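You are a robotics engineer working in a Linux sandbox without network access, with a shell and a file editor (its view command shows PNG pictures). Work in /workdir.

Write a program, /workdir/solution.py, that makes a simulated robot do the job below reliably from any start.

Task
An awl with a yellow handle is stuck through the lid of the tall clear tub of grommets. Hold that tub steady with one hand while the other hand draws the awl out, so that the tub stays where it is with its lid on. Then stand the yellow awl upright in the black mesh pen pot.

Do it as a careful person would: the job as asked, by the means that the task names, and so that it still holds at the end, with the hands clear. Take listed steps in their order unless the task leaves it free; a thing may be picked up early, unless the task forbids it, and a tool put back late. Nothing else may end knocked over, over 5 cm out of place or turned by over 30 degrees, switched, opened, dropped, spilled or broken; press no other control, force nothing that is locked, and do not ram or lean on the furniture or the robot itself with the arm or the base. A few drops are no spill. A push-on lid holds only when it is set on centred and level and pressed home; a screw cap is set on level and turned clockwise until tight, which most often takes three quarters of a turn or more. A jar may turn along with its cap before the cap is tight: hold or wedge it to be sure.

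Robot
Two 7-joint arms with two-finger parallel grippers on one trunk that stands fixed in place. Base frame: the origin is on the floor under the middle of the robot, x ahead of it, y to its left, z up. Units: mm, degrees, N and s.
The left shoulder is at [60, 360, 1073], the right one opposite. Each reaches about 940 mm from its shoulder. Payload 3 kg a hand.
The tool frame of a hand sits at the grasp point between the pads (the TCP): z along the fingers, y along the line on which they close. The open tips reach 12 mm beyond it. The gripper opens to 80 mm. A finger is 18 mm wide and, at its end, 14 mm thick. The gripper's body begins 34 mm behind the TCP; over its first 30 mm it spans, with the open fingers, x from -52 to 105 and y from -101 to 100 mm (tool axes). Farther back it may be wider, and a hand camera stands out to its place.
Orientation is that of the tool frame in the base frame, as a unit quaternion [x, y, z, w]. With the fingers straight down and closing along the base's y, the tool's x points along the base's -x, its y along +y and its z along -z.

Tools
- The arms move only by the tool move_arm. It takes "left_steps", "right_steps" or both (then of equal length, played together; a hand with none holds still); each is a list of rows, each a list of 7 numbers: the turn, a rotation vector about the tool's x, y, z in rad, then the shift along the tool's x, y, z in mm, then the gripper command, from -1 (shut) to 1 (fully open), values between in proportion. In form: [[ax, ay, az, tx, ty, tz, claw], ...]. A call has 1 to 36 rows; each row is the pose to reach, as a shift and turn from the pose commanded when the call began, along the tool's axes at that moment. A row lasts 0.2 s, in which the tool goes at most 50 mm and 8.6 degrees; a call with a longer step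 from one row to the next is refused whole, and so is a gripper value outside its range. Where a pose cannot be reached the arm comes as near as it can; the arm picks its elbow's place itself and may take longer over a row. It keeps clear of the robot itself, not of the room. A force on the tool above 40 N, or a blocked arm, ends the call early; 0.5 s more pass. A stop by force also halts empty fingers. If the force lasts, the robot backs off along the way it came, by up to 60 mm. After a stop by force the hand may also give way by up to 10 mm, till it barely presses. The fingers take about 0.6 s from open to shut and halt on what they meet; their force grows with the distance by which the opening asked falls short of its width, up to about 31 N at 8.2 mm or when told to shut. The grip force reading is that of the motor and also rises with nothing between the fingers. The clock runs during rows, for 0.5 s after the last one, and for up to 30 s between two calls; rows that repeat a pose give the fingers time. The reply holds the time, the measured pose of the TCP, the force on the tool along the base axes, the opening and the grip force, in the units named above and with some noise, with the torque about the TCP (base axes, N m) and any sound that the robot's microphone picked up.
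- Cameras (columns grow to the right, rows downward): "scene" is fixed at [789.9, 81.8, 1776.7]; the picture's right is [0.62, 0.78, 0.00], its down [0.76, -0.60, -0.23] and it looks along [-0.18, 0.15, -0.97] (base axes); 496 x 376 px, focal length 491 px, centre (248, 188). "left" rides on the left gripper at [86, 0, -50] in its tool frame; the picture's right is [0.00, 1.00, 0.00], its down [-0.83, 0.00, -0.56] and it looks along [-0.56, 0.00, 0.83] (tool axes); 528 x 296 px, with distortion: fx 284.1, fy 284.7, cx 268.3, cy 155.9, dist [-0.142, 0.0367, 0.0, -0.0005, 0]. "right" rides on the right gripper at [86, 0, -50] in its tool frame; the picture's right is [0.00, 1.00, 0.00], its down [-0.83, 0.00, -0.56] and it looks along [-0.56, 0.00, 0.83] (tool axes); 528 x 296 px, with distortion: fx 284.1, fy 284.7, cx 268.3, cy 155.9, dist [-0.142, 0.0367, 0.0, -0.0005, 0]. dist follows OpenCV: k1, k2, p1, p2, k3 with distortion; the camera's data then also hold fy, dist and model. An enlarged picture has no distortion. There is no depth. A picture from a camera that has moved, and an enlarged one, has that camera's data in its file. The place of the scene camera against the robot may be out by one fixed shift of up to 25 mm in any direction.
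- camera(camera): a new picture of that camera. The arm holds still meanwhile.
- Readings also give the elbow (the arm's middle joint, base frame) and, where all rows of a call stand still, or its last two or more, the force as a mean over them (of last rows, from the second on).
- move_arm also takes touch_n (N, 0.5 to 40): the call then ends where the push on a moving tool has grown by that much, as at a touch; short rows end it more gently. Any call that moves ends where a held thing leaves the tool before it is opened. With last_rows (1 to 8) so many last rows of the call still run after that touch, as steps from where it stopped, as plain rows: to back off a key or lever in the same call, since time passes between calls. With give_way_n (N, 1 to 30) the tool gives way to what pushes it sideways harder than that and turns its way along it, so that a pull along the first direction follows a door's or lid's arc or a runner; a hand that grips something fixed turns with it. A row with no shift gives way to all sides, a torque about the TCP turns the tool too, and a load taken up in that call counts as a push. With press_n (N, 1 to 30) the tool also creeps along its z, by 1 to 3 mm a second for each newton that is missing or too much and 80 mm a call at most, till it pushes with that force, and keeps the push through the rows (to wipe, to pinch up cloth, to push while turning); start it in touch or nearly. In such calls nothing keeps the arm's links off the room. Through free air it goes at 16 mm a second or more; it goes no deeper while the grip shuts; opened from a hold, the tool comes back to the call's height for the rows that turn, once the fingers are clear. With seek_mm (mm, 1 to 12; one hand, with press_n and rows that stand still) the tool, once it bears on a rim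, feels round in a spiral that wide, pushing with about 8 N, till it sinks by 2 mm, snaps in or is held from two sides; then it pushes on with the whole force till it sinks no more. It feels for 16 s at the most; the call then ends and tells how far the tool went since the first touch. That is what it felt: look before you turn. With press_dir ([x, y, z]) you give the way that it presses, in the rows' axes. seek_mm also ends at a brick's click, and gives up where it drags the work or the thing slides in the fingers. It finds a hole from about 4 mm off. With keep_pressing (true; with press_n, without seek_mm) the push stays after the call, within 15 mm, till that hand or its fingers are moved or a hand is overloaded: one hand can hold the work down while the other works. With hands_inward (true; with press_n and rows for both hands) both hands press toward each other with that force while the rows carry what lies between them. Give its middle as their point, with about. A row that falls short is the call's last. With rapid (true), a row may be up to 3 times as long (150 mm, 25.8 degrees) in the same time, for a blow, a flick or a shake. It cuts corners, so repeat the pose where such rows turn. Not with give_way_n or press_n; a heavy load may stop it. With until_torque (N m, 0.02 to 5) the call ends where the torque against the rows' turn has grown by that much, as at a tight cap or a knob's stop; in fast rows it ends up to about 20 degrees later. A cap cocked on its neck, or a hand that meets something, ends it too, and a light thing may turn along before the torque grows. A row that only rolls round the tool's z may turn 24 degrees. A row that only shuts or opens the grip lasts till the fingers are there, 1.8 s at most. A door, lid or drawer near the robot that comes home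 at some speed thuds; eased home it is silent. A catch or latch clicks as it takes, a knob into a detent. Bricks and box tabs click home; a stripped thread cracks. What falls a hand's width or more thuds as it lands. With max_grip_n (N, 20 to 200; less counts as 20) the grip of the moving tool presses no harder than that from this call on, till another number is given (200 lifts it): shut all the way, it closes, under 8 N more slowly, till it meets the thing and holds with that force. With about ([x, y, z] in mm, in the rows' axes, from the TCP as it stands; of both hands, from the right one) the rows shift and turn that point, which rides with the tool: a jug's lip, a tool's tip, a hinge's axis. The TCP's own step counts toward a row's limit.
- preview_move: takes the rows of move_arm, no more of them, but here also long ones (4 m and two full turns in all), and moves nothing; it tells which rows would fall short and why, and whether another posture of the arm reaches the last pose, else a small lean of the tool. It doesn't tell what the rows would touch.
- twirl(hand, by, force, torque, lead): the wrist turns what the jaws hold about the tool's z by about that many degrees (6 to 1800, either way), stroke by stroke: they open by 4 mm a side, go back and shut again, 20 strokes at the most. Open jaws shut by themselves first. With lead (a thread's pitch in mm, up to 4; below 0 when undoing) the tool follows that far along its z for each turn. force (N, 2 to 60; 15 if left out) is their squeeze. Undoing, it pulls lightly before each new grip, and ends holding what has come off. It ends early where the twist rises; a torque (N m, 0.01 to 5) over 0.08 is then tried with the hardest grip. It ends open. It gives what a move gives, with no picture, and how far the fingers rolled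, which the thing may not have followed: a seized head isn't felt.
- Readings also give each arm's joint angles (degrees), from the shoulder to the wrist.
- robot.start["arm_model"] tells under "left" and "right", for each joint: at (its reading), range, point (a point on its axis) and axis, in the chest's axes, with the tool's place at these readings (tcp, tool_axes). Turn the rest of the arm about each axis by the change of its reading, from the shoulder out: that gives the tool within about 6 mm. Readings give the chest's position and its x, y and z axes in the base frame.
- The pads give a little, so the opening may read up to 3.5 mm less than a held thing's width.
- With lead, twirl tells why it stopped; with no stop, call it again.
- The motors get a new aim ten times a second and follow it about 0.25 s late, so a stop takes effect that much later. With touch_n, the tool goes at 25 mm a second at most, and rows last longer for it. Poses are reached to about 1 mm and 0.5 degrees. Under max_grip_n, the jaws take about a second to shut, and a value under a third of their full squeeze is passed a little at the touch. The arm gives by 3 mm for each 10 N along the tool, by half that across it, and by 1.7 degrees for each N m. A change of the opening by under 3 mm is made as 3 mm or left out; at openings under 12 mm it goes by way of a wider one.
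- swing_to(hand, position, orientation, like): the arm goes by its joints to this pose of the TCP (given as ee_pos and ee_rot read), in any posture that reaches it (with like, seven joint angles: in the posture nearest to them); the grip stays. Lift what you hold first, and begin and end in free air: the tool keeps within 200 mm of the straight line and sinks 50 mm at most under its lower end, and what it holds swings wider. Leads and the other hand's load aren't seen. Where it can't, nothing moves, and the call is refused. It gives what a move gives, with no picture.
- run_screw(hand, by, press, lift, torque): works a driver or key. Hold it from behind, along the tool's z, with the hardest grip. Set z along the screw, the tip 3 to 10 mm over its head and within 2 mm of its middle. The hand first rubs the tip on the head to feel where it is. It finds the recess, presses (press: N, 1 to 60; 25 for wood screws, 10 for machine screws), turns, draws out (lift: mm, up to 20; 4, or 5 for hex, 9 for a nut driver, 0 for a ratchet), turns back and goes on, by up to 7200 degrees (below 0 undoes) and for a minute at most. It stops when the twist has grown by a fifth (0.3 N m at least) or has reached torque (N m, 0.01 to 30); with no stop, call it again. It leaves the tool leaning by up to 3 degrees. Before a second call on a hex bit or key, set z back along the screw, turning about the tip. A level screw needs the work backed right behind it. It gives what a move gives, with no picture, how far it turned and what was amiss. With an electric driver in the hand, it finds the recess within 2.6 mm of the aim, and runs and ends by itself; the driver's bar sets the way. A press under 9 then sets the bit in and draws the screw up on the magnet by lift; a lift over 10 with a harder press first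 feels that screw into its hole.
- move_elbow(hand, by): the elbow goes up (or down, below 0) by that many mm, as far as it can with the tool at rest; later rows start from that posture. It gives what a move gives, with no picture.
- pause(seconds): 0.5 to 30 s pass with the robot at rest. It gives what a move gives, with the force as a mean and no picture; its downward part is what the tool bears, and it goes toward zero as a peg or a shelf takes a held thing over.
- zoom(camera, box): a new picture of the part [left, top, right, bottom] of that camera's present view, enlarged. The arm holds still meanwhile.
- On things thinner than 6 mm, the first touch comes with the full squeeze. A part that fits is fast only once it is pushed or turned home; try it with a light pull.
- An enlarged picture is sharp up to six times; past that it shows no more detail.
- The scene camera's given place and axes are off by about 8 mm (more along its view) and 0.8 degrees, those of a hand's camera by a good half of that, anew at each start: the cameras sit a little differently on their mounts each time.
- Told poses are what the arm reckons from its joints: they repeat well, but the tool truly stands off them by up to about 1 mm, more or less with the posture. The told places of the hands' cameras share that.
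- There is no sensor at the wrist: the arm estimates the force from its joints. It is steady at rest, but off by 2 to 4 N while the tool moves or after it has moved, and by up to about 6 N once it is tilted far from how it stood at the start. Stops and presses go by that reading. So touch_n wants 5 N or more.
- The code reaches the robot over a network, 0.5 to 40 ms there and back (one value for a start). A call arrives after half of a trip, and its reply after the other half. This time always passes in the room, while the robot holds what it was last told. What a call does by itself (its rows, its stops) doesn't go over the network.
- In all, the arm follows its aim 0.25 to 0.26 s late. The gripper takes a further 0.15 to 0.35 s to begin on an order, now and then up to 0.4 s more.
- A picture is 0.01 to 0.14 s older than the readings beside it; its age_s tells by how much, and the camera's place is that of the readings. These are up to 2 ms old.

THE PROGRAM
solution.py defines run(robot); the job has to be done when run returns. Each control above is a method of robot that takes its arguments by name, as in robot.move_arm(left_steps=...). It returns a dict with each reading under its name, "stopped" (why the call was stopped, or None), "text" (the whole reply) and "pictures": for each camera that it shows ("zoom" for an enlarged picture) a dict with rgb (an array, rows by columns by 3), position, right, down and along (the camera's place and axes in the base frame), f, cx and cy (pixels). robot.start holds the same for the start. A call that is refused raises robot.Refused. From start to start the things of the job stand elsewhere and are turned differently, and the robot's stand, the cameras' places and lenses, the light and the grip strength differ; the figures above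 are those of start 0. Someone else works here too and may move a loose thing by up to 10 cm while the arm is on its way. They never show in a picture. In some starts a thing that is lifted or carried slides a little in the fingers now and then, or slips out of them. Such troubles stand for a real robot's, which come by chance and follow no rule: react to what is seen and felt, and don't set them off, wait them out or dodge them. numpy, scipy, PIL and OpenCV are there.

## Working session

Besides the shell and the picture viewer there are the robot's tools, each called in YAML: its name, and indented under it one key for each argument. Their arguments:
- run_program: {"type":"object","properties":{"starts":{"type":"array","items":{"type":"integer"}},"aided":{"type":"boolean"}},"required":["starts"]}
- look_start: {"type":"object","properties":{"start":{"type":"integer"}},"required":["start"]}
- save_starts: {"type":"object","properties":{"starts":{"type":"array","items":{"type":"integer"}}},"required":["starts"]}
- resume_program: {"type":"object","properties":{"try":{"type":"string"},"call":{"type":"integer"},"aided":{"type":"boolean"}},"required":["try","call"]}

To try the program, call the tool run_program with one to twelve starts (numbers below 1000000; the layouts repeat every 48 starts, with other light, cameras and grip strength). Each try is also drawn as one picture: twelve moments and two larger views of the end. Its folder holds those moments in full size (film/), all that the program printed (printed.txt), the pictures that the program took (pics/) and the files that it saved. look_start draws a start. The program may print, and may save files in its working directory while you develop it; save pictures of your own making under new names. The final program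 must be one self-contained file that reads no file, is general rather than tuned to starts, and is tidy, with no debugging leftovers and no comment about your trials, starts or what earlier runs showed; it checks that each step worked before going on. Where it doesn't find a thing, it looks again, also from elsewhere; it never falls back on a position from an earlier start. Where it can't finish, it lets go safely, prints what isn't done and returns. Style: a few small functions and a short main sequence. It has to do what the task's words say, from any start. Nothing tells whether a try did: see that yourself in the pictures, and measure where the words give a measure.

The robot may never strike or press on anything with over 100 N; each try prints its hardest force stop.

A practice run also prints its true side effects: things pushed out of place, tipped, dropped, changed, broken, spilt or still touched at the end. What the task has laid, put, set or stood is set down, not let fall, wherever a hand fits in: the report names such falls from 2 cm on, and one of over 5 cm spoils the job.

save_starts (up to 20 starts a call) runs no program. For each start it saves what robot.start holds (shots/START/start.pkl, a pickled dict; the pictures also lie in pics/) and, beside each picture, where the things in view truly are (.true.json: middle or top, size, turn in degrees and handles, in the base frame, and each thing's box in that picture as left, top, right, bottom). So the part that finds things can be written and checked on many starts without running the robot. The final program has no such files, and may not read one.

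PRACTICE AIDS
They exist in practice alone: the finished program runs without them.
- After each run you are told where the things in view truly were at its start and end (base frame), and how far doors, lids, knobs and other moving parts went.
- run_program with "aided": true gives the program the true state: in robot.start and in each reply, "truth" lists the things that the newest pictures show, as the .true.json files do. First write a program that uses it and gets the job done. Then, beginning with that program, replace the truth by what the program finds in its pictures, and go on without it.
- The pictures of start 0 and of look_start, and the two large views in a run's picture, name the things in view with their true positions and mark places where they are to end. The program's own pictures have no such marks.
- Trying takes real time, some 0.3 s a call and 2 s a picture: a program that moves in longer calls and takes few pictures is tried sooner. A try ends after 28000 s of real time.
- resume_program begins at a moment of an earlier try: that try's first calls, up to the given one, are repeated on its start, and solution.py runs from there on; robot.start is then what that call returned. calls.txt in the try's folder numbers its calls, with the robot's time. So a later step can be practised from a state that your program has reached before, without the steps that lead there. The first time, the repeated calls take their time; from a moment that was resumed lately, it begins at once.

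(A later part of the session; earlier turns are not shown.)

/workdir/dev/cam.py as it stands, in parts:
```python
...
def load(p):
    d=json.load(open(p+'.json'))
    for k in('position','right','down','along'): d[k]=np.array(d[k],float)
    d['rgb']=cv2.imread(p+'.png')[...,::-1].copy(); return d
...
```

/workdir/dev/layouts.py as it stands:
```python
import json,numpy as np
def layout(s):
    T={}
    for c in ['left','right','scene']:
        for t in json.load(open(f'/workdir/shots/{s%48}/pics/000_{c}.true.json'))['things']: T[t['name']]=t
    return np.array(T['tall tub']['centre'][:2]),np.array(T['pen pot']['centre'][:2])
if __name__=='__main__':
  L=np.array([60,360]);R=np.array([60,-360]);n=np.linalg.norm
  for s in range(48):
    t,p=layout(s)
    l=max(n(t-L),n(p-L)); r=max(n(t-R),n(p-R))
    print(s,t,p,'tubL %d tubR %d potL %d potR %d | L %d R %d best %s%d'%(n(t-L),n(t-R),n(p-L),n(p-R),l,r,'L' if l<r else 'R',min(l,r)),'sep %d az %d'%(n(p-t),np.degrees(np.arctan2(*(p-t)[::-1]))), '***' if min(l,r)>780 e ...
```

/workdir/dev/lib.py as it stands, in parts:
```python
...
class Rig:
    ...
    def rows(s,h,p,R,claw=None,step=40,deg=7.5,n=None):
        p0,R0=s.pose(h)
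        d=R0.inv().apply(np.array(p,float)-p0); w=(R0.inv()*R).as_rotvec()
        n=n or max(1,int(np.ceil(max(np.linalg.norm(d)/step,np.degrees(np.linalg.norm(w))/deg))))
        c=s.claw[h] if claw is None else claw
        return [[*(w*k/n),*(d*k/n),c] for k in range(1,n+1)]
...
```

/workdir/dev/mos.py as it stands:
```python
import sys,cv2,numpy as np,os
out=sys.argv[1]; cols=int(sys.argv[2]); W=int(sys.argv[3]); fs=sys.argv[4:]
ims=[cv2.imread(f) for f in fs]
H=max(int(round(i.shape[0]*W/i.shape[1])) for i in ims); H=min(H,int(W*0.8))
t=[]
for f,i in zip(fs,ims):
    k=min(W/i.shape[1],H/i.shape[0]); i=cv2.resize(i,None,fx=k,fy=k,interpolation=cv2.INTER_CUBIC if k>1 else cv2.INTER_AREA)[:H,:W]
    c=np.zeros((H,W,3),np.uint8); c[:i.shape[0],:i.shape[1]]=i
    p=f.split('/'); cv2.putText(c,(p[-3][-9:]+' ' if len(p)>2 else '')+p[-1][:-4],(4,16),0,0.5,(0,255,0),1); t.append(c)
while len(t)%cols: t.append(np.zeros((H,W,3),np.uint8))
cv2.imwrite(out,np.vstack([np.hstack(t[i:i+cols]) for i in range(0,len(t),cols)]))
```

```bash
cd /workdir; cat > dev/kin.py <<'E'
import numpy as np, pickle
from scipy.spatial.transform import Rotation as Rot
UP=np.array([0,0,1.])
def turn(axis,a):
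    K=np.array([[0,-axis[2],axis[1]],[axis[2],0,-axis[0]],[-axis[1],axis[0],0]])
    return np.eye(3)+np.sin(a)*K+(1-np.cos(a))*K@K
class Arm:
    def __init__(s,start,h):
        m=start['arm_model'][h]; c=np.array(start['chest position'])
        s.at=np.array(m['at']); s.lo,s.hi=np.array(m['range']).T
        s.pt=np.array(m['point'])+c; s.ax=np.array(m['axis']); s.ax/=np.linalg.norm(s.ax,axis=1)[:,None]
        s.tcp=np.array(m['tcp'])+c; s.R=np.array(m['tool_axes']).T; s.h=h
    def fk(s,q):
        R=np.eye(3); t=np.zeros(3); P=[];A=[];Rs=[]
        for p,a,d in zip(s.pt,s.ax,np.radians(q-s.at)):
            P.append(R@p+t); A.append(R@a)
            Q=turn(a,d); t=t+R@(p-Q@p); R=R@Q
        return R@s.tcp+t,R@s.R,np.array(P),np.array(A)
    def ik(s,p,R,seed,it=40):
        q=np.array(seed,float); seed=q.copy()
        for i in range(it):
            p1,R1,P,A=s.fk(q)
            e=np.r_[(p-p1)/300,Rot.from_matrix(R@R1.T).as_rotvec()]
            J=np.vstack([np.cross(A,p1-P).T/300,A.T])
            Ji=J.T@np.linalg.inv(J@J.T+1e-3*np.eye(6))
            n=np.radians(seed-q)*np.array([0,0,1,0,0.1,0,0])*(0.3 if i<it-10 else 0)
            dq=np.degrees(Ji@e+n-Ji@(J@n)); dq*=min(1,25/max(1e-9,abs(dq).max()))
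            q=np.clip(q+dq,s.lo+4,s.hi-4)
        return q,np.linalg.norm(e)*300
def tool(az,tilt,flip=False):
    """fingers point along azimuth az, tilt deg from straight down; camera below/behind unless flip"""
    a,t=np.radians([az,tilt]); u=np.array([np.cos(a),np.sin(a),0])
    z=u*np.sin(t)-UP*np.cos(t); x=-u*np.cos(t)-UP*np.sin(t)
    if flip: x=-x
    return np.c_[x,np.cross(z,x),z]
E
python3 - <<'E'
import sys; sys.path.insert(0,'/workdir/dev')
from kin import *
d=pickle.load(open('/workdir/shots/0/start.pkl','rb'))
a=Arm(d,'right')
np.set_printoptions(precision=1,suppress=True)
p,R,P,A=a.fk(np.array([38.7, 44.6, -9.2, 105.2, 142.7, 40.0, 26.2])); print(p,R,P,np.round(A,2),sep='\n'); print(tool(55,64,True))
for h in('left','right'):
    a=Arm(d,h); p,R,P,A=a.fk(np.array([0,0,0,90,0,90,0.])); print(h,p,P,A,R,sep='\n')
E
```

```text
[648.7  19.4 791.9]
[[ 0.3  0.8  0.5]
 [ 0.4 -0.6  0.7]
 [ 0.9 -0.  -0.4]]
[[  60.  -360.  1073. ]
 [  60.  -360.  1073. ]
 [ 233.2 -221.3 1298. ]
 [ 286.7 -195.3 1240.8]
 [ 529.4  -81.1  954. ]
 [ 529.4  -81.1  954. ]
 [ 596.6  -53.8  835.9]]
[[ 0.   0.   1. ]
 [-0.6  0.8  0. ]
 [ 0.6  0.4  0.7]
 [-0.5  0.8 -0.1]
 [ 0.5  0.2 -0.9]
 [ 0.8 -0.4  0.4]
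 [ 0.5  0.7 -0.4]]
[[ 0.3  0.8  0.5]
 [ 0.4 -0.6  0.7]
 [ 0.9  0.  -0.4]]
left
[ 614.5  360.  1264.5]
[[  60.   360.  1073. ]
 [  60.   360.  1073. ]
 [  60.   360.  1389. ]
 [ 142.5  360.  1389. ]
 [ 526.5  360.  1471.4]
 [ 526.5  360.  1471.4]
 [ 614.5  360.  1364.5]]
[[ 0.  0. -1.]
 [ 0.  1.  0.]
 [ 0.  0. -1.]
 [ 0.  1.  0.]
 [-1.  0. -0.]
 [ 0.  1.  0.]
 [-0. -0.  1.]]
[[-1.  0.  0.]
 [ 0.  1.  0.]
 [-0.  0. -1.]]
right
[ 614.5 -360.  1264.4]
[[  60.  -360.  1073. ]
 [  60.  -360.  1073. ]
 [  60.  -360.  1389. ]
 [ 142.5 -360.  1389. ]
 [ 526.5 -360.  1471.5]
 [ 526.5 -360.  1471.5]
 [ 614.5 -359.9 1364.4]]
[[ 0.  0.  1.]
 [-0.  1.  0.]
 [-0. -0.  1.]
 [-0.  1. -0.]
 [ 1.  0.  0.]
 [-0.  1.  0.]
 [-0.  0. -1.]]
[[-1. -0. -0.]
 [-0.  1.  0.]
 [ 0.  0. -1.]]
```

```bash
cd /workdir; python3 dev/mos.py pics/a.png 3 620 runs/007_start0/pics/005_left.png runs/007_start0/pics/013_left.png runs/011_start0/film/0[3]* runs/011_start0/film/09* runs/005_start0/pics/016_scene.png runs/010_start0/pics/032_scene.png
```

```text
(no output)
```

View /workdir/pics/a.png

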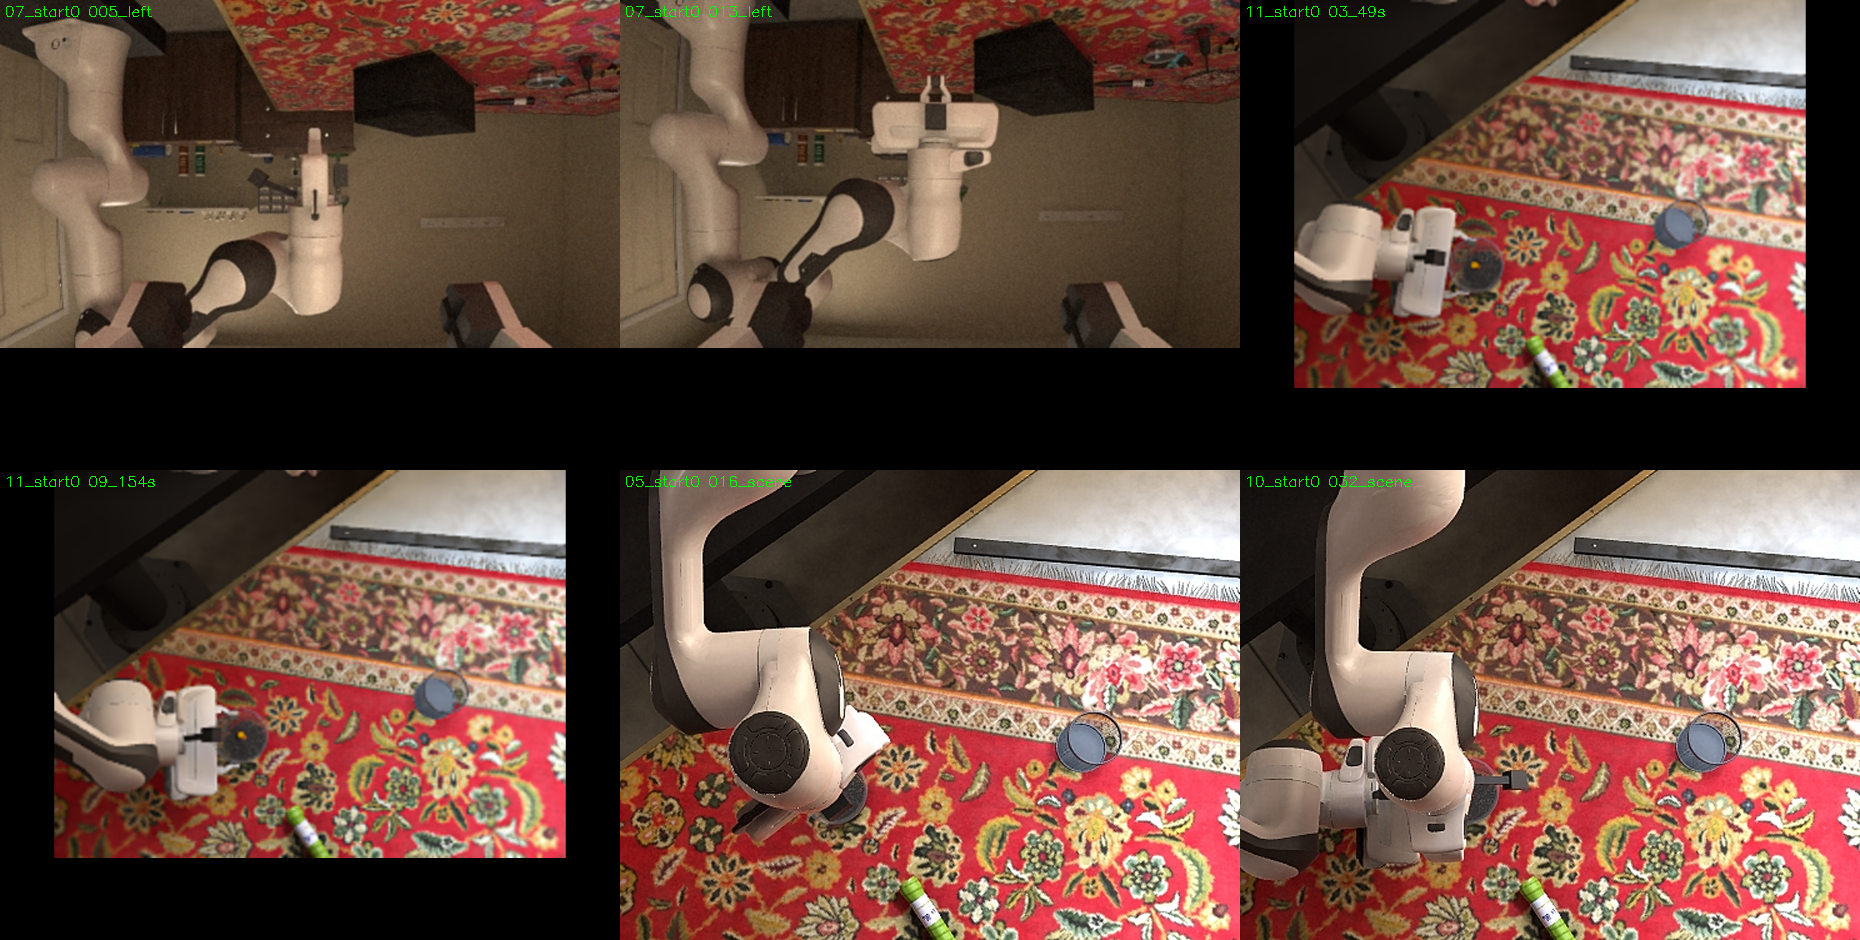

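```bash
cd /workdir; cat > dev/plan1.py <<'E'
import sys; sys.path.insert(0,'/workdir/dev')
from kin import *
from layouts import layout
d=pickle.load(open('/workdir/shots/0/start.pkl','rb'))
arms={h:Arm(d,h) for h in('left','right')}; SIDE={'left':-1,'right':1}
HAND=np.array([[0,y,z,28] for y in(-78,-39,0,39,78) for z in(-56,-88)]+[[91,0,-67,24],[0,0,-140,48],[0,0,-200,48],[0,0,-250,48]],float)
def balls(a,q):
    p,R,P,A=a.fk(q); hub=P[4]+70*SIDE[a.h]*A[5]
    B=[np.c_[p+HAND[:,:3]@R.T,HAND[:,3]],[[*P[4],60]]]+[[[*(hub+(P[3]-hub)*f),58]] for f in(0,.25,.5,.75,1)]
    return np.vstack(B)
def potgap(B,pot):
    r=np.maximum(np.linalg.norm(B[:,:2]-pot,axis=1)-40,0); z=np.maximum(B[:,2]-858,0)
    return (np.hypot(r,z)-B[:,3]).min()
def solve(a,p,R):
    out=[]
    az=np.degrees(np.arctan2(p[1]-a.pt[0][1],p[0]-60))*SIDE[a.h]
    for q5,q7 in((130,10),(-130,-10),(0,-170),(0,0)):
        q,e=a.ik(p,R,[az,35,0,100,q5,50,q7])
        if e<1.5: out.append(q)
    return out
def hold(tub,psi,mode):
    u=np.array([np.cos(np.radians(psi)),np.sin(np.radians(psi)),0])
    if mode=='grip': R=tool(psi,65,True); tip=np.r_[tub,788]-14*u
    else: R=tool(psi,65); tip=np.r_[tub,875]-28*u
    return tip-12*R[:,2],R,u
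if __name__=='__main__':
  for s in map(int,sys.argv[2:]):
    tub,pot=layout(s); print('start',s,tub,pot)
    for h,a in arms.items():
        line=''
        for psi in range(-100,101,10):
            p,R,u=hold(tub,psi,sys.argv[1]); best=None
            for q in solve(a,p,R):
                B=balls(a,q); B2=B.copy(); B2[:,:3]-=45*u
                m=min(potgap(B,pot),potgap(B2,pot)); t=(B[11:,2]-B[11:,3]).min()-760; lim=min((q-a.lo).min(),(a.hi-q).min())
                sc=min(m,t,lim*2,(q[3]-25)*2)
                if best is None or sc>best[0]: best=(sc,m,t,lim,q)
            if best and best[0]>12: line+=' %d:%d(%d)'%(psi,best[0],best[4][4])
        print('  ',h,line)
E
(python3 dev/plan1.py grip 1 2 6 7 8 9 10 12 > /tmp/a.txt & python3 dev/plan1.py grip 14 20 21 23 33 5 36 43 47 > /tmp/b.txt; wait); cat /tmp/a.txt /tmp/b.txt
```

```text
start 1 [ 694. -200.] [570.  78.]
   left  -100:19(83) -30:18(-146) -20:26(-125) -10:44(-107) 0:44(-100) 10:44(-77) 20:35(-67)
   right  -40:44(-95) -30:44(-111) -20:44(-125) -10:44(-140) 0:15(-156) 30:20(153) 40:44(137) 50:44(121) 60:44(107) 70:44(96) 80:44(85) 90:44(75) 100:44(67)
start 2 [ 650. -386.] [ 481. -137.]
   left 
   right  -100:28(-58) -30:44(-136) -20:23(-152) 20:39(144) 30:44(129) 40:44(115) 50:44(101) 60:44(89) 70:44(75) 80:44(69) 90:44(56) 100:44(49)
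start 6 [ 650. -263.] [ 486. -176.]
   left  -100:32(75) -90:18(87)
   right  -100:32(-43) -90:18(-51) 40:26(132) 50:41(116) 60:44(103) 70:44(89) 80:44(77) 90:44(71) 100:44(58)
start 7 [ 667. -200.] [777.  66.]
   left  -90:25(96) -80:44(107) -70:44(121) -60:44(137) -30:32(-147) -20:44(-127) -10:44(-113) 0:44(-101) 10:44(-78) 20:44(-69)
   right  -90:25(-54) -80:44(-53) -70:44(-62) -60:44(-76) -50:44(-83) -40:44(-98) -30:44(-109) -20:44(-125) -10:44(-140) 0:15(-156) 30:17(155) 40:44(139) 50:44(124) 60:44(109) 70:44(97) 80:44(86) 90:44(76) 100:44(67)
start 8 [ 700. -110.] [629. 297.]
   left  -100:44(73) -90:44(92) -80:38(103) -70:44(113) -60:44(131) -50:28(149) -20:38(-144) -10:44(-125) 0:44(-112) 10:44(-100) 20:44(-81) 30:44(-80) 40:37(-61)
   right  -80:38(-49) -70:44(-56) -60:44(-62) -50:44(-71) -40:44(-84) -30:44(-100) -20:44(-111) -10:44(-127) 0:41(-143) 40:32(147) 50:44(132) 60:44(117) 70:44(103) 80:44(88) 90:44(81) 100:44(66)
start 9 [ 700. -324.] [646. -60.]
   left 
   right  -50:32(-97) -40:40(-112) -30:44(-126) -20:43(-142) 20:23(152) 30:44(136) 40:44(121) 50:44(107) 60:44(92) 70:44(80) 80:44(69) 90:44(66) 100:44(52)
start 10 [ 600. -264.] [ 673. -139.]
   left  -40:14(-155) -30:33(-134) -20:44(-118) -10:44(-105) 0:44(-80) 10:44(-74) 20:26(-63)
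   right  -40:14(-104) -30:33(-119) -20:44(-133) -10:30(-148) 30:30(148) 40:44(133) 50:44(118) 60:44(105) 70:44(93) 80:44(81) 90:44(71) 100:44(59)
start 12 [ 700. -215.] [525. 228.]
   left  -100:26(69) -90:44(91) -80:44(101) -70:44(109) -60:44(129) -50:24(151) -30:44(-141) -20:44(-120) -10:44(-102) 0:44(-97) 10:42(-87)
   right  -100:36(-43) -90:44(-48) -80:44(-62) -70:44(-63) -60:44(-78) -50:44(-88) -40:44(-97) -30:44(-112) -20:44(-127) -10:43(-142) 30:25(151) 40:44(135) 50:44(120) 60:44(105) 70:44(91) 80:44(79) 90:44(74) 100:44(66)
start 14 [ 600. -215.] [522.   6.]
   left  -20:17(-125) -10:41(-109) 0:44(-64) 10:44(-77) 20:44(-80) 30:43(-61)
   right  -20:34(-126) -10:44(-141) 0:15(-156) 30:15(156) 40:44(141) 50:44(125) 60:44(112) 70:44(99) 80:44(87) 90:44(73) 100:44(67)
start 20 [ 650. -204.] [499. -46.]
   left  -100:30(79) 10:20(-78) 20:44(-81)
   right  -100:20(-48) 0:12(-156) 30:16(155) 40:44(140) 50:44(125) 60:44(110) 70:44(98) 80:44(83) 90:44(76) 100:44(62)
start 21 [ 650. -261.] [539. -96.]
   left  0:19(-79) 10:35(-70)
   right  30:32(147) 40:44(132) 50:44(117) 60:44(104) 70:44(91) 80:44(77) 90:44(67) 100:44(58)
start 23 [ 650. -279.] [504. -93.]
   left  -100:23(85)
   right  -10:16(-151) 30:38(144) 40:44(129) 50:44(114) 60:44(100) 70:44(89) 80:44(79) 90:44(69) 100:44(62)
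start 33 [ 785. -150.] [775. 359.]
   left  -80:36(78) -70:44(100) -60:44(111) -50:44(122) -40:31(147) -30:32(-146) -20:44(-125) -10:44(-104) 0:44(-79) 10:33(-89)
   right  -70:41(-56) -60:44(-65) -50:44(-82) -40:44(-86) -30:44(-103) -20:44(-114) -10:44(-131) 0:31(-148) 30:22(152) 40:44(135) 50:44(119) 60:44(102) 70:44(89) 80:44(84) 90:44(76) 100:44(69)
start 5 [600. -35.] [451.  42.]
   left  -100:18(86) 50:26(-60) 60:44(-60) 70:44(-56)
   right  50:26(149) 60:44(133) 70:44(119) 80:44(103) 90:44(90) 100:44(78)
start 36 [650. -57.] [497.  35.]
   left  -100:21(78) 40:24(-66) 50:41(-58) 60:35(-52)
   right  50:41(142) 60:44(126) 70:44(111) 80:44(99) 90:44(84) 100:44(78)
start 43 [ 498. -150.] [384. 325.]
   left  -100:44(101) -90:44(113) -80:44(129) -70:37(145) -30:33(-147) -20:44(-131) -10:44(-116) 0:44(-103) 10:44(-71) 20:44(-76) 30:44(-72) 40:44(-56) 50:44(-59) 60:28(-45)
   right  -100:44(-33) -90:44(-43) -80:44(-45) -70:44(-53) -60:44(-62) -50:44(-71) -40:44(-84) -30:44(-98) -20:44(-111) -10:44(-125) 0:44(-139) 10:17(-155) 40:13(157) 50:44(141) 60:44(127) 70:44(112) 80:44(99) 90:44(87) 100:44(74)
start 47 [ 501. -200.] [526.  90.]
   left  -70:33(147) -30:44(-141) -20:44(-125) -10:44(-111) 0:44(-95) 10:44(-87) 20:44(-69) 30:44(-61) 40:44(-54)
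   right  -70:37(-58) -60:44(-69) -50:44(-67) -40:44(-92) -30:44(-104) -20:44(-118) -10:44(-133) 0:31(-148) 40:31(148) 50:44(133) 60:44(118) 70:44(105) 80:44(91) 90:44(79) 100:44(70)
```

```bash
cd /workdir; (python3 dev/plan1.py press 1 2 6 9 > /tmp/a.txt & python3 dev/plan1.py press 20 21 23 5 > /tmp/b.txt; wait); cat /tmp/a.txt /tmp/b.txt | grep -v right
```

```text
start 1 [ 694. -200.] [570.  78.]
   left  -100:73(72) -90:74(83) -80:60(100) -70:50(109) -60:51(128) -50:27(150) -20:41(130) -10:37(14) 0:28(14) 10:27(-34) 20:16(-52)
start 2 [ 650. -386.] [ 481. -137.]
   left  -80:20(41) -70:30(47) -60:14(67)
start 6 [ 650. -263.] [ 486. -176.]
   left  -100:50(84) -90:36(87) -80:27(104) -70:18(115) -60:17(135) 0:14(-18) 10:17(-52) 20:18(-49)
start 9 [ 700. -324.] [646. -60.]
   left  -80:22(73) -70:28(85) -60:37(101) -50:30(-12) -40:40(24) -30:32(8) -20:35(-70) -10:28(-49)
start 20 [ 650. -204.] [499. -46.]
   left  -100:46(78) -90:30(94) -80:23(106) -70:24(119) -20:23(137) -10:24(18) 0:26(21) 10:35(-21) 30:14(-49)
start 21 [ 650. -261.] [539. -96.]
   left  -100:22(48) -90:17(93) -80:16(104) -30:18(154) -20:18(29) -10:24(25) 0:39(-16) 10:18(-51) 20:24(-49)
start 23 [ 650. -279.] [504. -93.]
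   left  -100:48(73) -90:36(85) -80:33(103) -70:20(114) -30:31(138) -10:26(15) 0:33(-34) 10:23(-52)
start 5 [600. -35.] [451.  42.]
   left  -100:40(82) -90:27(42) -80:20(105) -70:17(-134) -60:17(135) 0:13(52) 10:17(18) 20:18(36) 30:23(10)
```

```bash
cd /workdir; cat > dev/e7.py <<'E'
UP=np.array([0,0,1.])
def tool(az,tilt):
    a,t=np.radians([az,tilt]); u=np.array([np.cos(a),np.sin(a),0])
    z=u*np.sin(t)-UP*np.cos(t); x=-u*np.cos(t)-UP*np.sin(t)
    return Rot.from_matrix(np.c_[x,np.cross(z,x),z])
def run(robot):
    g=Rig(robot)
    for x,y,z,az,tilt in [(450,250,1130,0,0),(620,280,1130,-65,-5),(600,220,1130,35,-30)]:
        T={'left':([x,y,z],tool(az,tilt)),'right':([x,-y,z],tool(-az,tilt))}
        n=max(len(g.rows(h,*T[h])) for h in T)
        g.last=robot.move_arm(**{h+'_steps':[[float(v) for v in r] for r in (g.rows(h,*T[h],n=n)+g.rows(h,*T[h],n=n)[-1:]*2)] for h in T})
        print(g.last['stopped'],[(g.last[h+'_ee_pos'],g.last[h+'_joint angles']) for h in T])
        for h in T: robot.camera(camera=h)
E
cat dev/lib.py dev/e7.py > solution.py
```

```text
(no output)
```

run_program:
  starts: [0,1,2,3,4,5,6,7,8,9,10,11]
  aided: true

```text
start 0: the program ran to its end; ended at 9 s after 9 calls; force stops 0; side effects: none; picture: runs/012_start0/film.png
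truly, at the start (base frame, mm): tall tub middle [650.0, 28.0, 812.0], turned -90.0 degrees; grommet awl middle [649.0, 28.0, 819.0], turned -70.0 degrees; pen pot middle [829.0, 380.0, 809.0], turned -151.0 degrees; tall tub lid middle [650.0, 28.0, 863.0], turned -90.0 degrees
truly, at the end (base frame, mm): tall tub middle [650.0, 28.0, 812.0], turned -90.0 degrees; grommet awl middle [649.0, 28.0, 819.0], turned -70.0 degrees; pen pot middle [829.0, 380.0, 809.0], turned -151.0 degrees; tall tub lid middle [650.0, 28.0, 863.0], turned -90.0 degrees
None [([450.0, 249.7, 1129.6], [6.7, -27.6, 7.8, 137.5, 3.8, 70.0, 12.3]), ([449.6, -250.4, 1129.7], [27.8, -27.9, -10.5, 137.4, -5.2, 70.1, 20.2])]
None [([619.7, 280.9, 1130.8], [8.9, 2.6, 0.5, 105.9, -4.3, 74.3, -54.2]), ([620.2, -279.9, 1130.2], [30.5, 2.9, -21.6, 105.8, -3.0, 74.1, -54.8])]
None [([600.2, 219.9, 1129.6], [10.5, 14.0, -4.0, 90.6, 20.4, 98.3, 40.4]), ([599.3, -220.2, 1130.5], [32.2, 15.9, -29.3, 89.9, 25.4, 100.7, 36.4])]

start 1: the program ran to its end; ended at 9 s after 9 calls; force stops 0; side effects: none; picture: runs/012_start1/film.png
truly, at the start (base frame, mm): tall tub middle [694.0, -200.0, 812.0], turned -90.0 degrees; grommet awl middle [693.0, -200.0, 819.0], turned -70.0 degrees; pen pot middle [570.0, 78.0, 809.0], turned -112.0 degrees; tall tub lid middle [694.0, -200.0, 863.0], turned -90.0 degrees
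truly, at the end (base frame, mm): tall tub middle [694.0, -200.0, 812.0], turned -90.0 degrees; grommet awl middle [693.0, -200.0, 819.0], turned -70.0 degrees; pen pot middle [570.0, 78.0, 809.0], turned -112.0 degrees; tall tub lid middle [694.0, -200.0, 863.0], turned -90.0 degrees
None [([450.1, 250.0, 1130.3], [15.6, -27.3, 0.1, 137.4, 0.0, 69.9, 15.7]), ([449.9, -249.9, 1129.9], [7.4, -27.6, 7.2, 137.4, 3.5, 70.0, 12.6])]
None [([620.1, 280.4, 1129.5], [17.9, 3.0, -8.7, 105.6, -3.7, 74.6, -54.8]), ([619.9, -279.7, 1130.2], [9.7, 2.7, -0.1, 105.9, -4.5, 74.2, -54.2])]
None [([599.9, 220.0, 1130.2], [18.1, 14.2, -12.7, 90.6, 21.9, 98.8, 39.3]), ([600.0, -220.6, 1129.8], [10.9, 14.1, -4.7, 90.5, 20.7, 98.5, 40.2])]

start 2: the program ran to its end; ended at 9 s after 9 calls; force stops 0; side effects: none; picture: runs/012_start2/film.png
truly, at the start (base frame, mm): tall tub middle [650.0, -386.0, 812.0], turned -90.0 degrees; grommet awl middle [648.0, -386.0, 819.0], turned -70.0 degrees; pen pot middle [481.0, -137.0, 809.0], turned 1.0 degrees; tall tub lid middle [650.0, -386.0, 863.0], turned -90.0 degrees
truly, at the end (base frame, mm): tall tub middle [650.0, -386.0, 812.0], turned -90.0 degrees; grommet awl middle [648.0, -386.0, 819.0], turned -70.0 degrees; pen pot middle [481.0, -137.0, 809.0], turned 1.0 degrees; tall tub lid middle [650.0, -386.0, 863.0], turned -90.0 degrees
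None [([449.3, 250.2, 1130.5], [24.0, -27.7, -7.1, 137.5, -3.5, 70.0, 18.9]), ([449.7, -249.4, 1129.5], [4.3, -27.9, 10.0, 137.5, 4.9, 70.0, 11.4])]
None [([621.3, 280.1, 1129.3], [26.5, 3.1, -17.5, 105.6, -3.2, 74.3, -55.1]), ([620.1, -281.1, 1130.4], [6.5, 2.8, 2.9, 105.7, -4.4, 74.4, -53.9])]
None [([599.5, 219.4, 1130.1], [28.8, 14.9, -25.0, 90.7, 24.6, 99.5, 37.1]), ([599.9, -219.7, 1130.4], [8.4, 14.1, -1.6, 90.5, 20.0, 98.5, 40.6])]

start 3: the program ran to its end; ended at 8 s after 9 calls; force stops 0; side effects: none; picture: runs/012_start3/film.png
truly, at the start (base frame, mm): tall tub middle [497.0, -100.0, 812.0], turned -90.0 degrees; grommet awl middle [496.0, -100.0, 819.0], turned -70.0 degrees; pen pot middle [652.0, 155.0, 809.0], turned 120.0 degrees; tall tub lid middle [497.0, -100.0, 863.0], turned -90.0 degrees
truly, at the end (base frame, mm): tall tub middle [497.0, -100.0, 812.0], turned -90.0 degrees; grommet awl middle [496.0, -100.0, 819.0], turned -70.0 degrees; pen pot middle [652.0, 155.0, 809.0], turned 120.0 degrees; tall tub lid middle [497.0, -100.0, 863.0], turned -90.0 degrees
None [([449.7, 249.6, 1129.4], [9.1, -27.5, 5.9, 137.6, 2.8, 69.7, 13.3]), ([450.1, -249.8, 1130.1], [9.3, -27.5, 5.6, 137.4, 2.8, 69.9, 13.4])]
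None [([620.2, 281.2, 1129.5], [11.2, 2.8, -1.9, 105.9, -4.1, 74.2, -54.4]), ([619.9, -280.4, 1129.7], [11.4, 2.8, -2.1, 105.8, -4.2, 74.4, -54.5])]
None [([599.9, 220.0, 1130.7], [12.4, 14.0, -6.2, 90.5, 20.9, 98.6, 39.9]), ([599.8, -220.1, 1130.3], [12.5, 14.0, -6.4, 90.7, 21.2, 98.5, 39.9])]

start 4: the program ran to its end; ended at 8 s after 9 calls; force stops 0; side effects: none; picture: runs/012_start4/film.png
truly, at the start (base frame, mm): tall tub middle [600.0, 31.0, 812.0], turned -90.0 degrees; grommet awl middle [599.0, 31.0, 819.0], turned -70.0 degrees; pen pot middle [577.0, 228.0, 809.0], turned 32.0 degrees; tall tub lid middle [600.0, 31.0, 863.0], turned -90.0 degrees
truly, at the end (base frame, mm): tall tub middle [600.0, 31.0, 812.0], turned -90.0 degrees; grommet awl middle [599.0, 31.0, 819.0], turned -70.0 degrees; pen pot middle [577.0, 228.0, 809.0], turned 32.0 degrees; tall tub lid middle [600.0, 31.0, 863.0], turned -90.0 degrees
None [([449.8, 250.1, 1129.8], [3.4, -27.9, 10.6, 137.4, 5.3, 70.1, 11.1]), ([450.4, -249.5, 1130.2], [18.7, -27.2, -2.5, 137.3, -1.2, 69.9, 16.9])]
None [([620.0, 280.8, 1130.1], [5.6, 2.8, 3.8, 105.6, -4.3, 74.5, -54.4]), ([620.2, -280.3, 1130.2], [21.0, 2.9, -11.9, 105.7, -3.6, 74.5, -55.1])]
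None [([600.1, 219.3, 1129.9], [7.7, 13.9, -0.8, 90.8, 20.0, 97.9, 40.8]), ([600.0, -220.2, 1129.4], [20.8, 14.2, -15.8, 90.9, 22.7, 98.7, 38.4])]

start 5: the program ran to its end; ended at 8 s after 9 calls; force stops 0; side effects: none; picture: runs/012_start5/film.png
truly, at the start (base frame, mm): tall tub middle [600.0, -35.0, 812.0], turned -90.0 degrees; grommet awl middle [599.0, -35.0, 819.0], turned -70.0 degrees; pen pot middle [451.0, 42.0, 809.0], turned -31.0 degrees; tall tub lid middle [600.0, -35.0, 863.0], turned -90.0 degrees
truly, at the end (base frame, mm): tall tub middle [600.0, -35.0, 812.0], turned -90.0 degrees; grommet awl middle [599.0, -35.0, 819.0], turned -70.0 degrees; pen pot middle [451.0, 42.0, 809.0], turned -31.0 degrees; tall tub lid middle [600.0, -35.0, 863.0], turned -90.0 degrees
None [([449.9, 250.1, 1130.2], [8.0, -27.6, 6.8, 137.5, 3.2, 69.9, 13.0]), ([450.5, -249.9, 1130.0], [11.2, -27.4, 3.9, 137.4, 1.9, 69.8, 14.0])]
None [([620.0, 279.9, 1129.4], [10.1, 2.8, -0.8, 105.8, -3.9, 74.3, -54.8]), ([619.3, -280.1, 1129.8], [13.4, 2.7, -4.1, 105.9, -4.0, 74.4, -54.3])]
None [([600.2, 219.9, 1130.0], [11.6, 14.1, -5.2, 90.5, 20.5, 98.4, 40.3]), ([600.2, -220.6, 1130.1], [14.2, 14.3, -8.4, 90.2, 21.2, 99.1, 39.5])]

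start 6: the program ran to its end; ended at 9 s after 9 calls; force stops 0; side effects: none; picture: runs/012_start6/film.png
truly, at the start (base frame, mm): tall tub middle [650.0, -263.0, 812.0], turned -90.0 degrees; grommet awl middle [649.0, -263.0, 819.0], turned -70.0 degrees; pen pot middle [486.0, -176.0, 809.0], turned -108.0 degrees; tall tub lid middle [650.0, -263.0, 863.0], turned -90.0 degrees
truly, at the end (base frame, mm): tall tub middle [650.0, -263.0, 812.0], turned -90.0 degrees; grommet awl middle [649.0, -263.0, 819.0], turned -70.0 degrees; pen pot middle [486.0, -176.0, 809.0], turned -108.0 degrees; tall tub lid middle [650.0, -263.0, 863.0], turned -90.0 degrees
None [([449.9, 250.8, 1130.2], [19.5, -27.4, -3.3, 137.4, -1.6, 70.0, 17.1]), ([450.1, -249.7, 1130.0], [1.1, -28.0, 12.7, 137.3, 6.3, 70.3, 10.2])]
None [([620.5, 279.6, 1129.4], [21.9, 3.0, -12.7, 105.6, -3.5, 74.4, -54.9]), ([619.7, -280.5, 1130.0], [3.5, 2.6, 6.1, 106.0, -4.7, 74.1, -54.0])]
None [([599.7, 220.1, 1130.7], [21.5, 14.3, -16.6, 90.6, 22.7, 99.0, 38.7]), ([600.1, -220.2, 1131.0], [5.8, 14.0, 1.3, 90.5, 19.6, 98.3, 41.0])]

start 7: the program ran to its end; ended at 9 s after 9 calls; force stops 0; side effects: none; picture: runs/012_start7/film.png
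truly, at the start (base frame, mm): tall tub middle [667.0, -200.0, 812.0], turned -90.0 degrees; grommet awl middle [666.0, -200.0, 819.0], turned -70.0 degrees; pen pot middle [777.0, 66.0, 809.0], turned -109.0 degrees; tall tub lid middle [667.0, -200.0, 863.0], turned -90.0 degrees
truly, at the end (base frame, mm): tall tub middle [667.0, -200.0, 812.0], turned -90.0 degrees; grommet awl middle [666.0, -200.0, 819.0], turned -70.0 degrees; pen pot middle [777.0, 66.0, 809.0], turned -109.0 degrees; tall tub lid middle [667.0, -200.0, 863.0], turned -90.0 degrees
None [([450.2, 250.1, 1130.5], [30.9, -28.1, -13.1, 137.2, -6.5, 70.4, 21.5]), ([449.9, -250.0, 1129.5], [4.6, -27.7, 9.7, 137.5, 4.8, 70.0, 11.6])]
None [([619.9, 280.1, 1129.5], [33.9, 3.0, -24.9, 105.9, -3.1, 74.2, -55.0]), ([620.5, -280.2, 1130.1], [6.9, 2.9, 2.6, 105.5, -4.4, 74.6, -54.1])]
None [([599.5, 220.1, 1130.5], [34.4, 15.9, -31.8, 90.3, 26.1, 100.4, 35.9]), ([599.7, -219.7, 1130.1], [8.8, 13.9, -2.0, 90.7, 20.1, 98.2, 40.5])]

start 8: the program ran to its end; ended at 9 s after 9 calls; force stops 0; side effects: none; picture: runs/012_start8/film.png
truly, at the start (base frame, mm): tall tub middle [700.0, -110.0, 812.0], turned -90.0 degrees; grommet awl middle [699.0, -110.0, 819.0], turned -70.0 degrees; pen pot middle [629.0, 297.0, 809.0], turned 1.0 degrees; tall tub lid middle [700.0, -110.0, 863.0], turned -90.0 degrees
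truly, at the end (base frame, mm): tall tub middle [700.0, -110.0, 812.0], turned -90.0 degrees; grommet awl middle [699.0, -110.0, 819.0], turned -70.0 degrees; pen pot middle [629.0, 297.0, 809.0], turned 1.0 degrees; tall tub lid middle [700.0, -110.0, 863.0], turned -90.0 degrees
None [([450.1, 250.0, 1129.6], [7.1, -27.6, 7.5, 137.5, 3.7, 69.9, 12.5]), ([450.0, -249.3, 1129.5], [8.5, -27.5, 6.4, 137.5, 3.1, 69.8, 13.1])]
None [([619.9, 280.0, 1130.3], [9.3, 2.7, 0.2, 105.8, -4.4, 74.4, -54.3]), ([620.1, -280.5, 1130.2], [10.7, 2.7, -1.3, 105.9, -4.4, 74.2, -54.3])]
None [([600.3, 220.1, 1130.6], [10.7, 14.0, -4.3, 90.6, 20.8, 98.4, 40.1]), ([599.9, -220.3, 1130.7], [11.9, 13.9, -5.8, 90.7, 21.1, 98.4, 39.8])]

start 9: the program ran to its end; ended at 9 s after 9 calls; force stops 0; side effects: none; picture: runs/012_start9/film.png
truly, at the start (base frame, mm): tall tub middle [700.0, -324.0, 812.0], turned -90.0 degrees; grommet awl middle [699.0, -324.0, 819.0], turned -70.0 degrees; pen pot middle [646.0, -60.0, 809.0], turned -131.0 degrees; tall tub lid middle [700.0, -324.0, 863.0], turned -90.0 degrees
truly, at the end (base frame, mm): tall tub middle [700.0, -324.0, 812.0], turned -90.0 degrees; grommet awl middle [699.0, -324.0, 819.0], turned -70.0 degrees; pen pot middle [646.0, -60.0, 809.0], turned -131.0 degrees; tall tub lid middle [700.0, -324.0, 863.0], turned -90.0 degrees
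None [([450.6, 250.0, 1130.5], [28.6, -27.8, -11.2, 137.2, -5.5, 70.2, 20.6]), ([450.4, -249.7, 1129.9], [5.5, -27.6, 8.9, 137.3, 4.4, 70.0, 11.9])]
None [([619.9, 280.6, 1129.7], [31.4, 3.0, -22.5, 105.8, -2.9, 74.4, -55.1]), ([619.5, -280.1, 1129.9], [7.7, 2.8, 1.8, 105.7, -4.3, 74.5, -54.2])]
None [([599.1, 218.8, 1129.9], [33.0, 15.8, -29.9, 90.2, 25.4, 100.5, 36.4]), ([600.4, -220.6, 1130.5], [9.3, 13.9, -2.8, 90.7, 20.3, 98.2, 40.3])]

start 10: the program ran to its end; ended at 9 s after 9 calls; force stops 0; side effects: none; picture: runs/012_start10/film.png
truly, at the start (base frame, mm): tall tub middle [600.0, -264.0, 812.0], turned -90.0 degrees; grommet awl middle [599.0, -264.0, 819.0], turned -70.0 degrees; pen pot middle [673.0, -139.0, 809.0], turned 1.0 degrees; tall tub lid middle [600.0, -264.0, 863.0], turned -90.0 degrees
truly, at the end (base frame, mm): tall tub middle [600.0, -264.0, 812.0], turned -90.0 degrees; grommet awl middle [599.0, -264.0, 819.0], turned -70.0 degrees; pen pot middle [673.0, -139.0, 809.0], turned 1.0 degrees; tall tub lid middle [600.0, -264.0, 863.0], turned -90.0 degrees
None [([450.1, 250.1, 1130.2], [23.9, -27.6, -7.0, 137.4, -3.5, 70.0, 18.8]), ([449.7, -249.9, 1129.6], [3.3, -27.9, 10.8, 137.5, 5.3, 70.1, 11.0])]
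None [([619.9, 280.1, 1129.8], [26.4, 2.9, -17.3, 105.7, -3.5, 74.4, -55.1]), ([620.0, -280.1, 1130.4], [5.6, 2.8, 4.0, 105.8, -4.7, 74.4, -54.1])]
None [([600.1, 219.5, 1129.7], [29.1, 15.1, -25.5, 90.6, 25.0, 99.5, 37.1]), ([600.5, -219.9, 1130.1], [7.6, 14.1, -0.8, 90.5, 20.0, 98.2, 40.9])]

start 11: the program ran to its end; ended at 9 s after 9 calls; force stops 0; side effects: none; picture: runs/012_start11/film.png
truly, at the start (base frame, mm): tall tub middle [596.0, -200.0, 812.0], turned -90.0 degrees; grommet awl middle [595.0, -200.0, 819.0], turned -70.0 degrees; pen pot middle [715.0, -58.0, 809.0], turned -162.0 degrees; tall tub lid middle [596.0, -200.0, 863.0], turned -90.0 degrees
truly, at the end (base frame, mm): tall tub middle [596.0, -200.0, 812.0], turned -90.0 degrees; grommet awl middle [595.0, -200.0, 819.0], turned -70.0 degrees; pen pot middle [715.0, -58.0, 809.0], turned -162.0 degrees; tall tub lid middle [596.0, -200.0, 863.0], turned -90.0 degrees
None [([450.3, 249.5, 1130.2], [14.8, -27.2, 0.8, 137.3, 0.4, 69.9, 15.5]), ([449.7, -250.1, 1129.9], [5.1, -27.8, 9.2, 137.4, 4.5, 70.1, 11.7])]
None [([620.3, 280.5, 1129.9], [17.1, 2.7, -7.8, 105.9, -4.1, 74.2, -54.4]), ([620.6, -279.9, 1129.9], [7.3, 2.9, 2.2, 105.6, -4.5, 74.5, -54.1])]
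None [([599.6, 219.9, 1130.1], [17.3, 14.1, -11.8, 90.8, 22.0, 98.7, 38.9]), ([599.2, -219.8, 1129.9], [9.1, 13.7, -2.4, 91.0, 20.3, 98.0, 40.3])]
```

```bash
cd /workdir; ls runs; ls runs/*start2/pics/*.png;  python3 dev/mos.py pics/a.png 4 490 $(ls runs/*start2/pics/*.png | tail -n 6) $(ls runs/*start6/pics/*.png | tail -n 6)
```

```text
002_start1
005_start0
006_start0
007_start0
008_start0
009_start0
010_start0
011_start0
012_start0
012_start1
012_start10
012_start11
012_start2
012_start3
012_start4
012_start5
012_start6
012_start7
012_start8
012_start9
runs/012_start2/pics/000_left.png
runs/012_start2/pics/000_right.png
runs/012_start2/pics/000_scene.png
runs/012_start2/pics/002_left.png
runs/012_start2/pics/003_right.png
runs/012_start2/pics/006_left.png
runs/012_start2/pics/007_right.png
runs/012_start2/pics/009_left.png
runs/012_start2/pics/010_right.png
```

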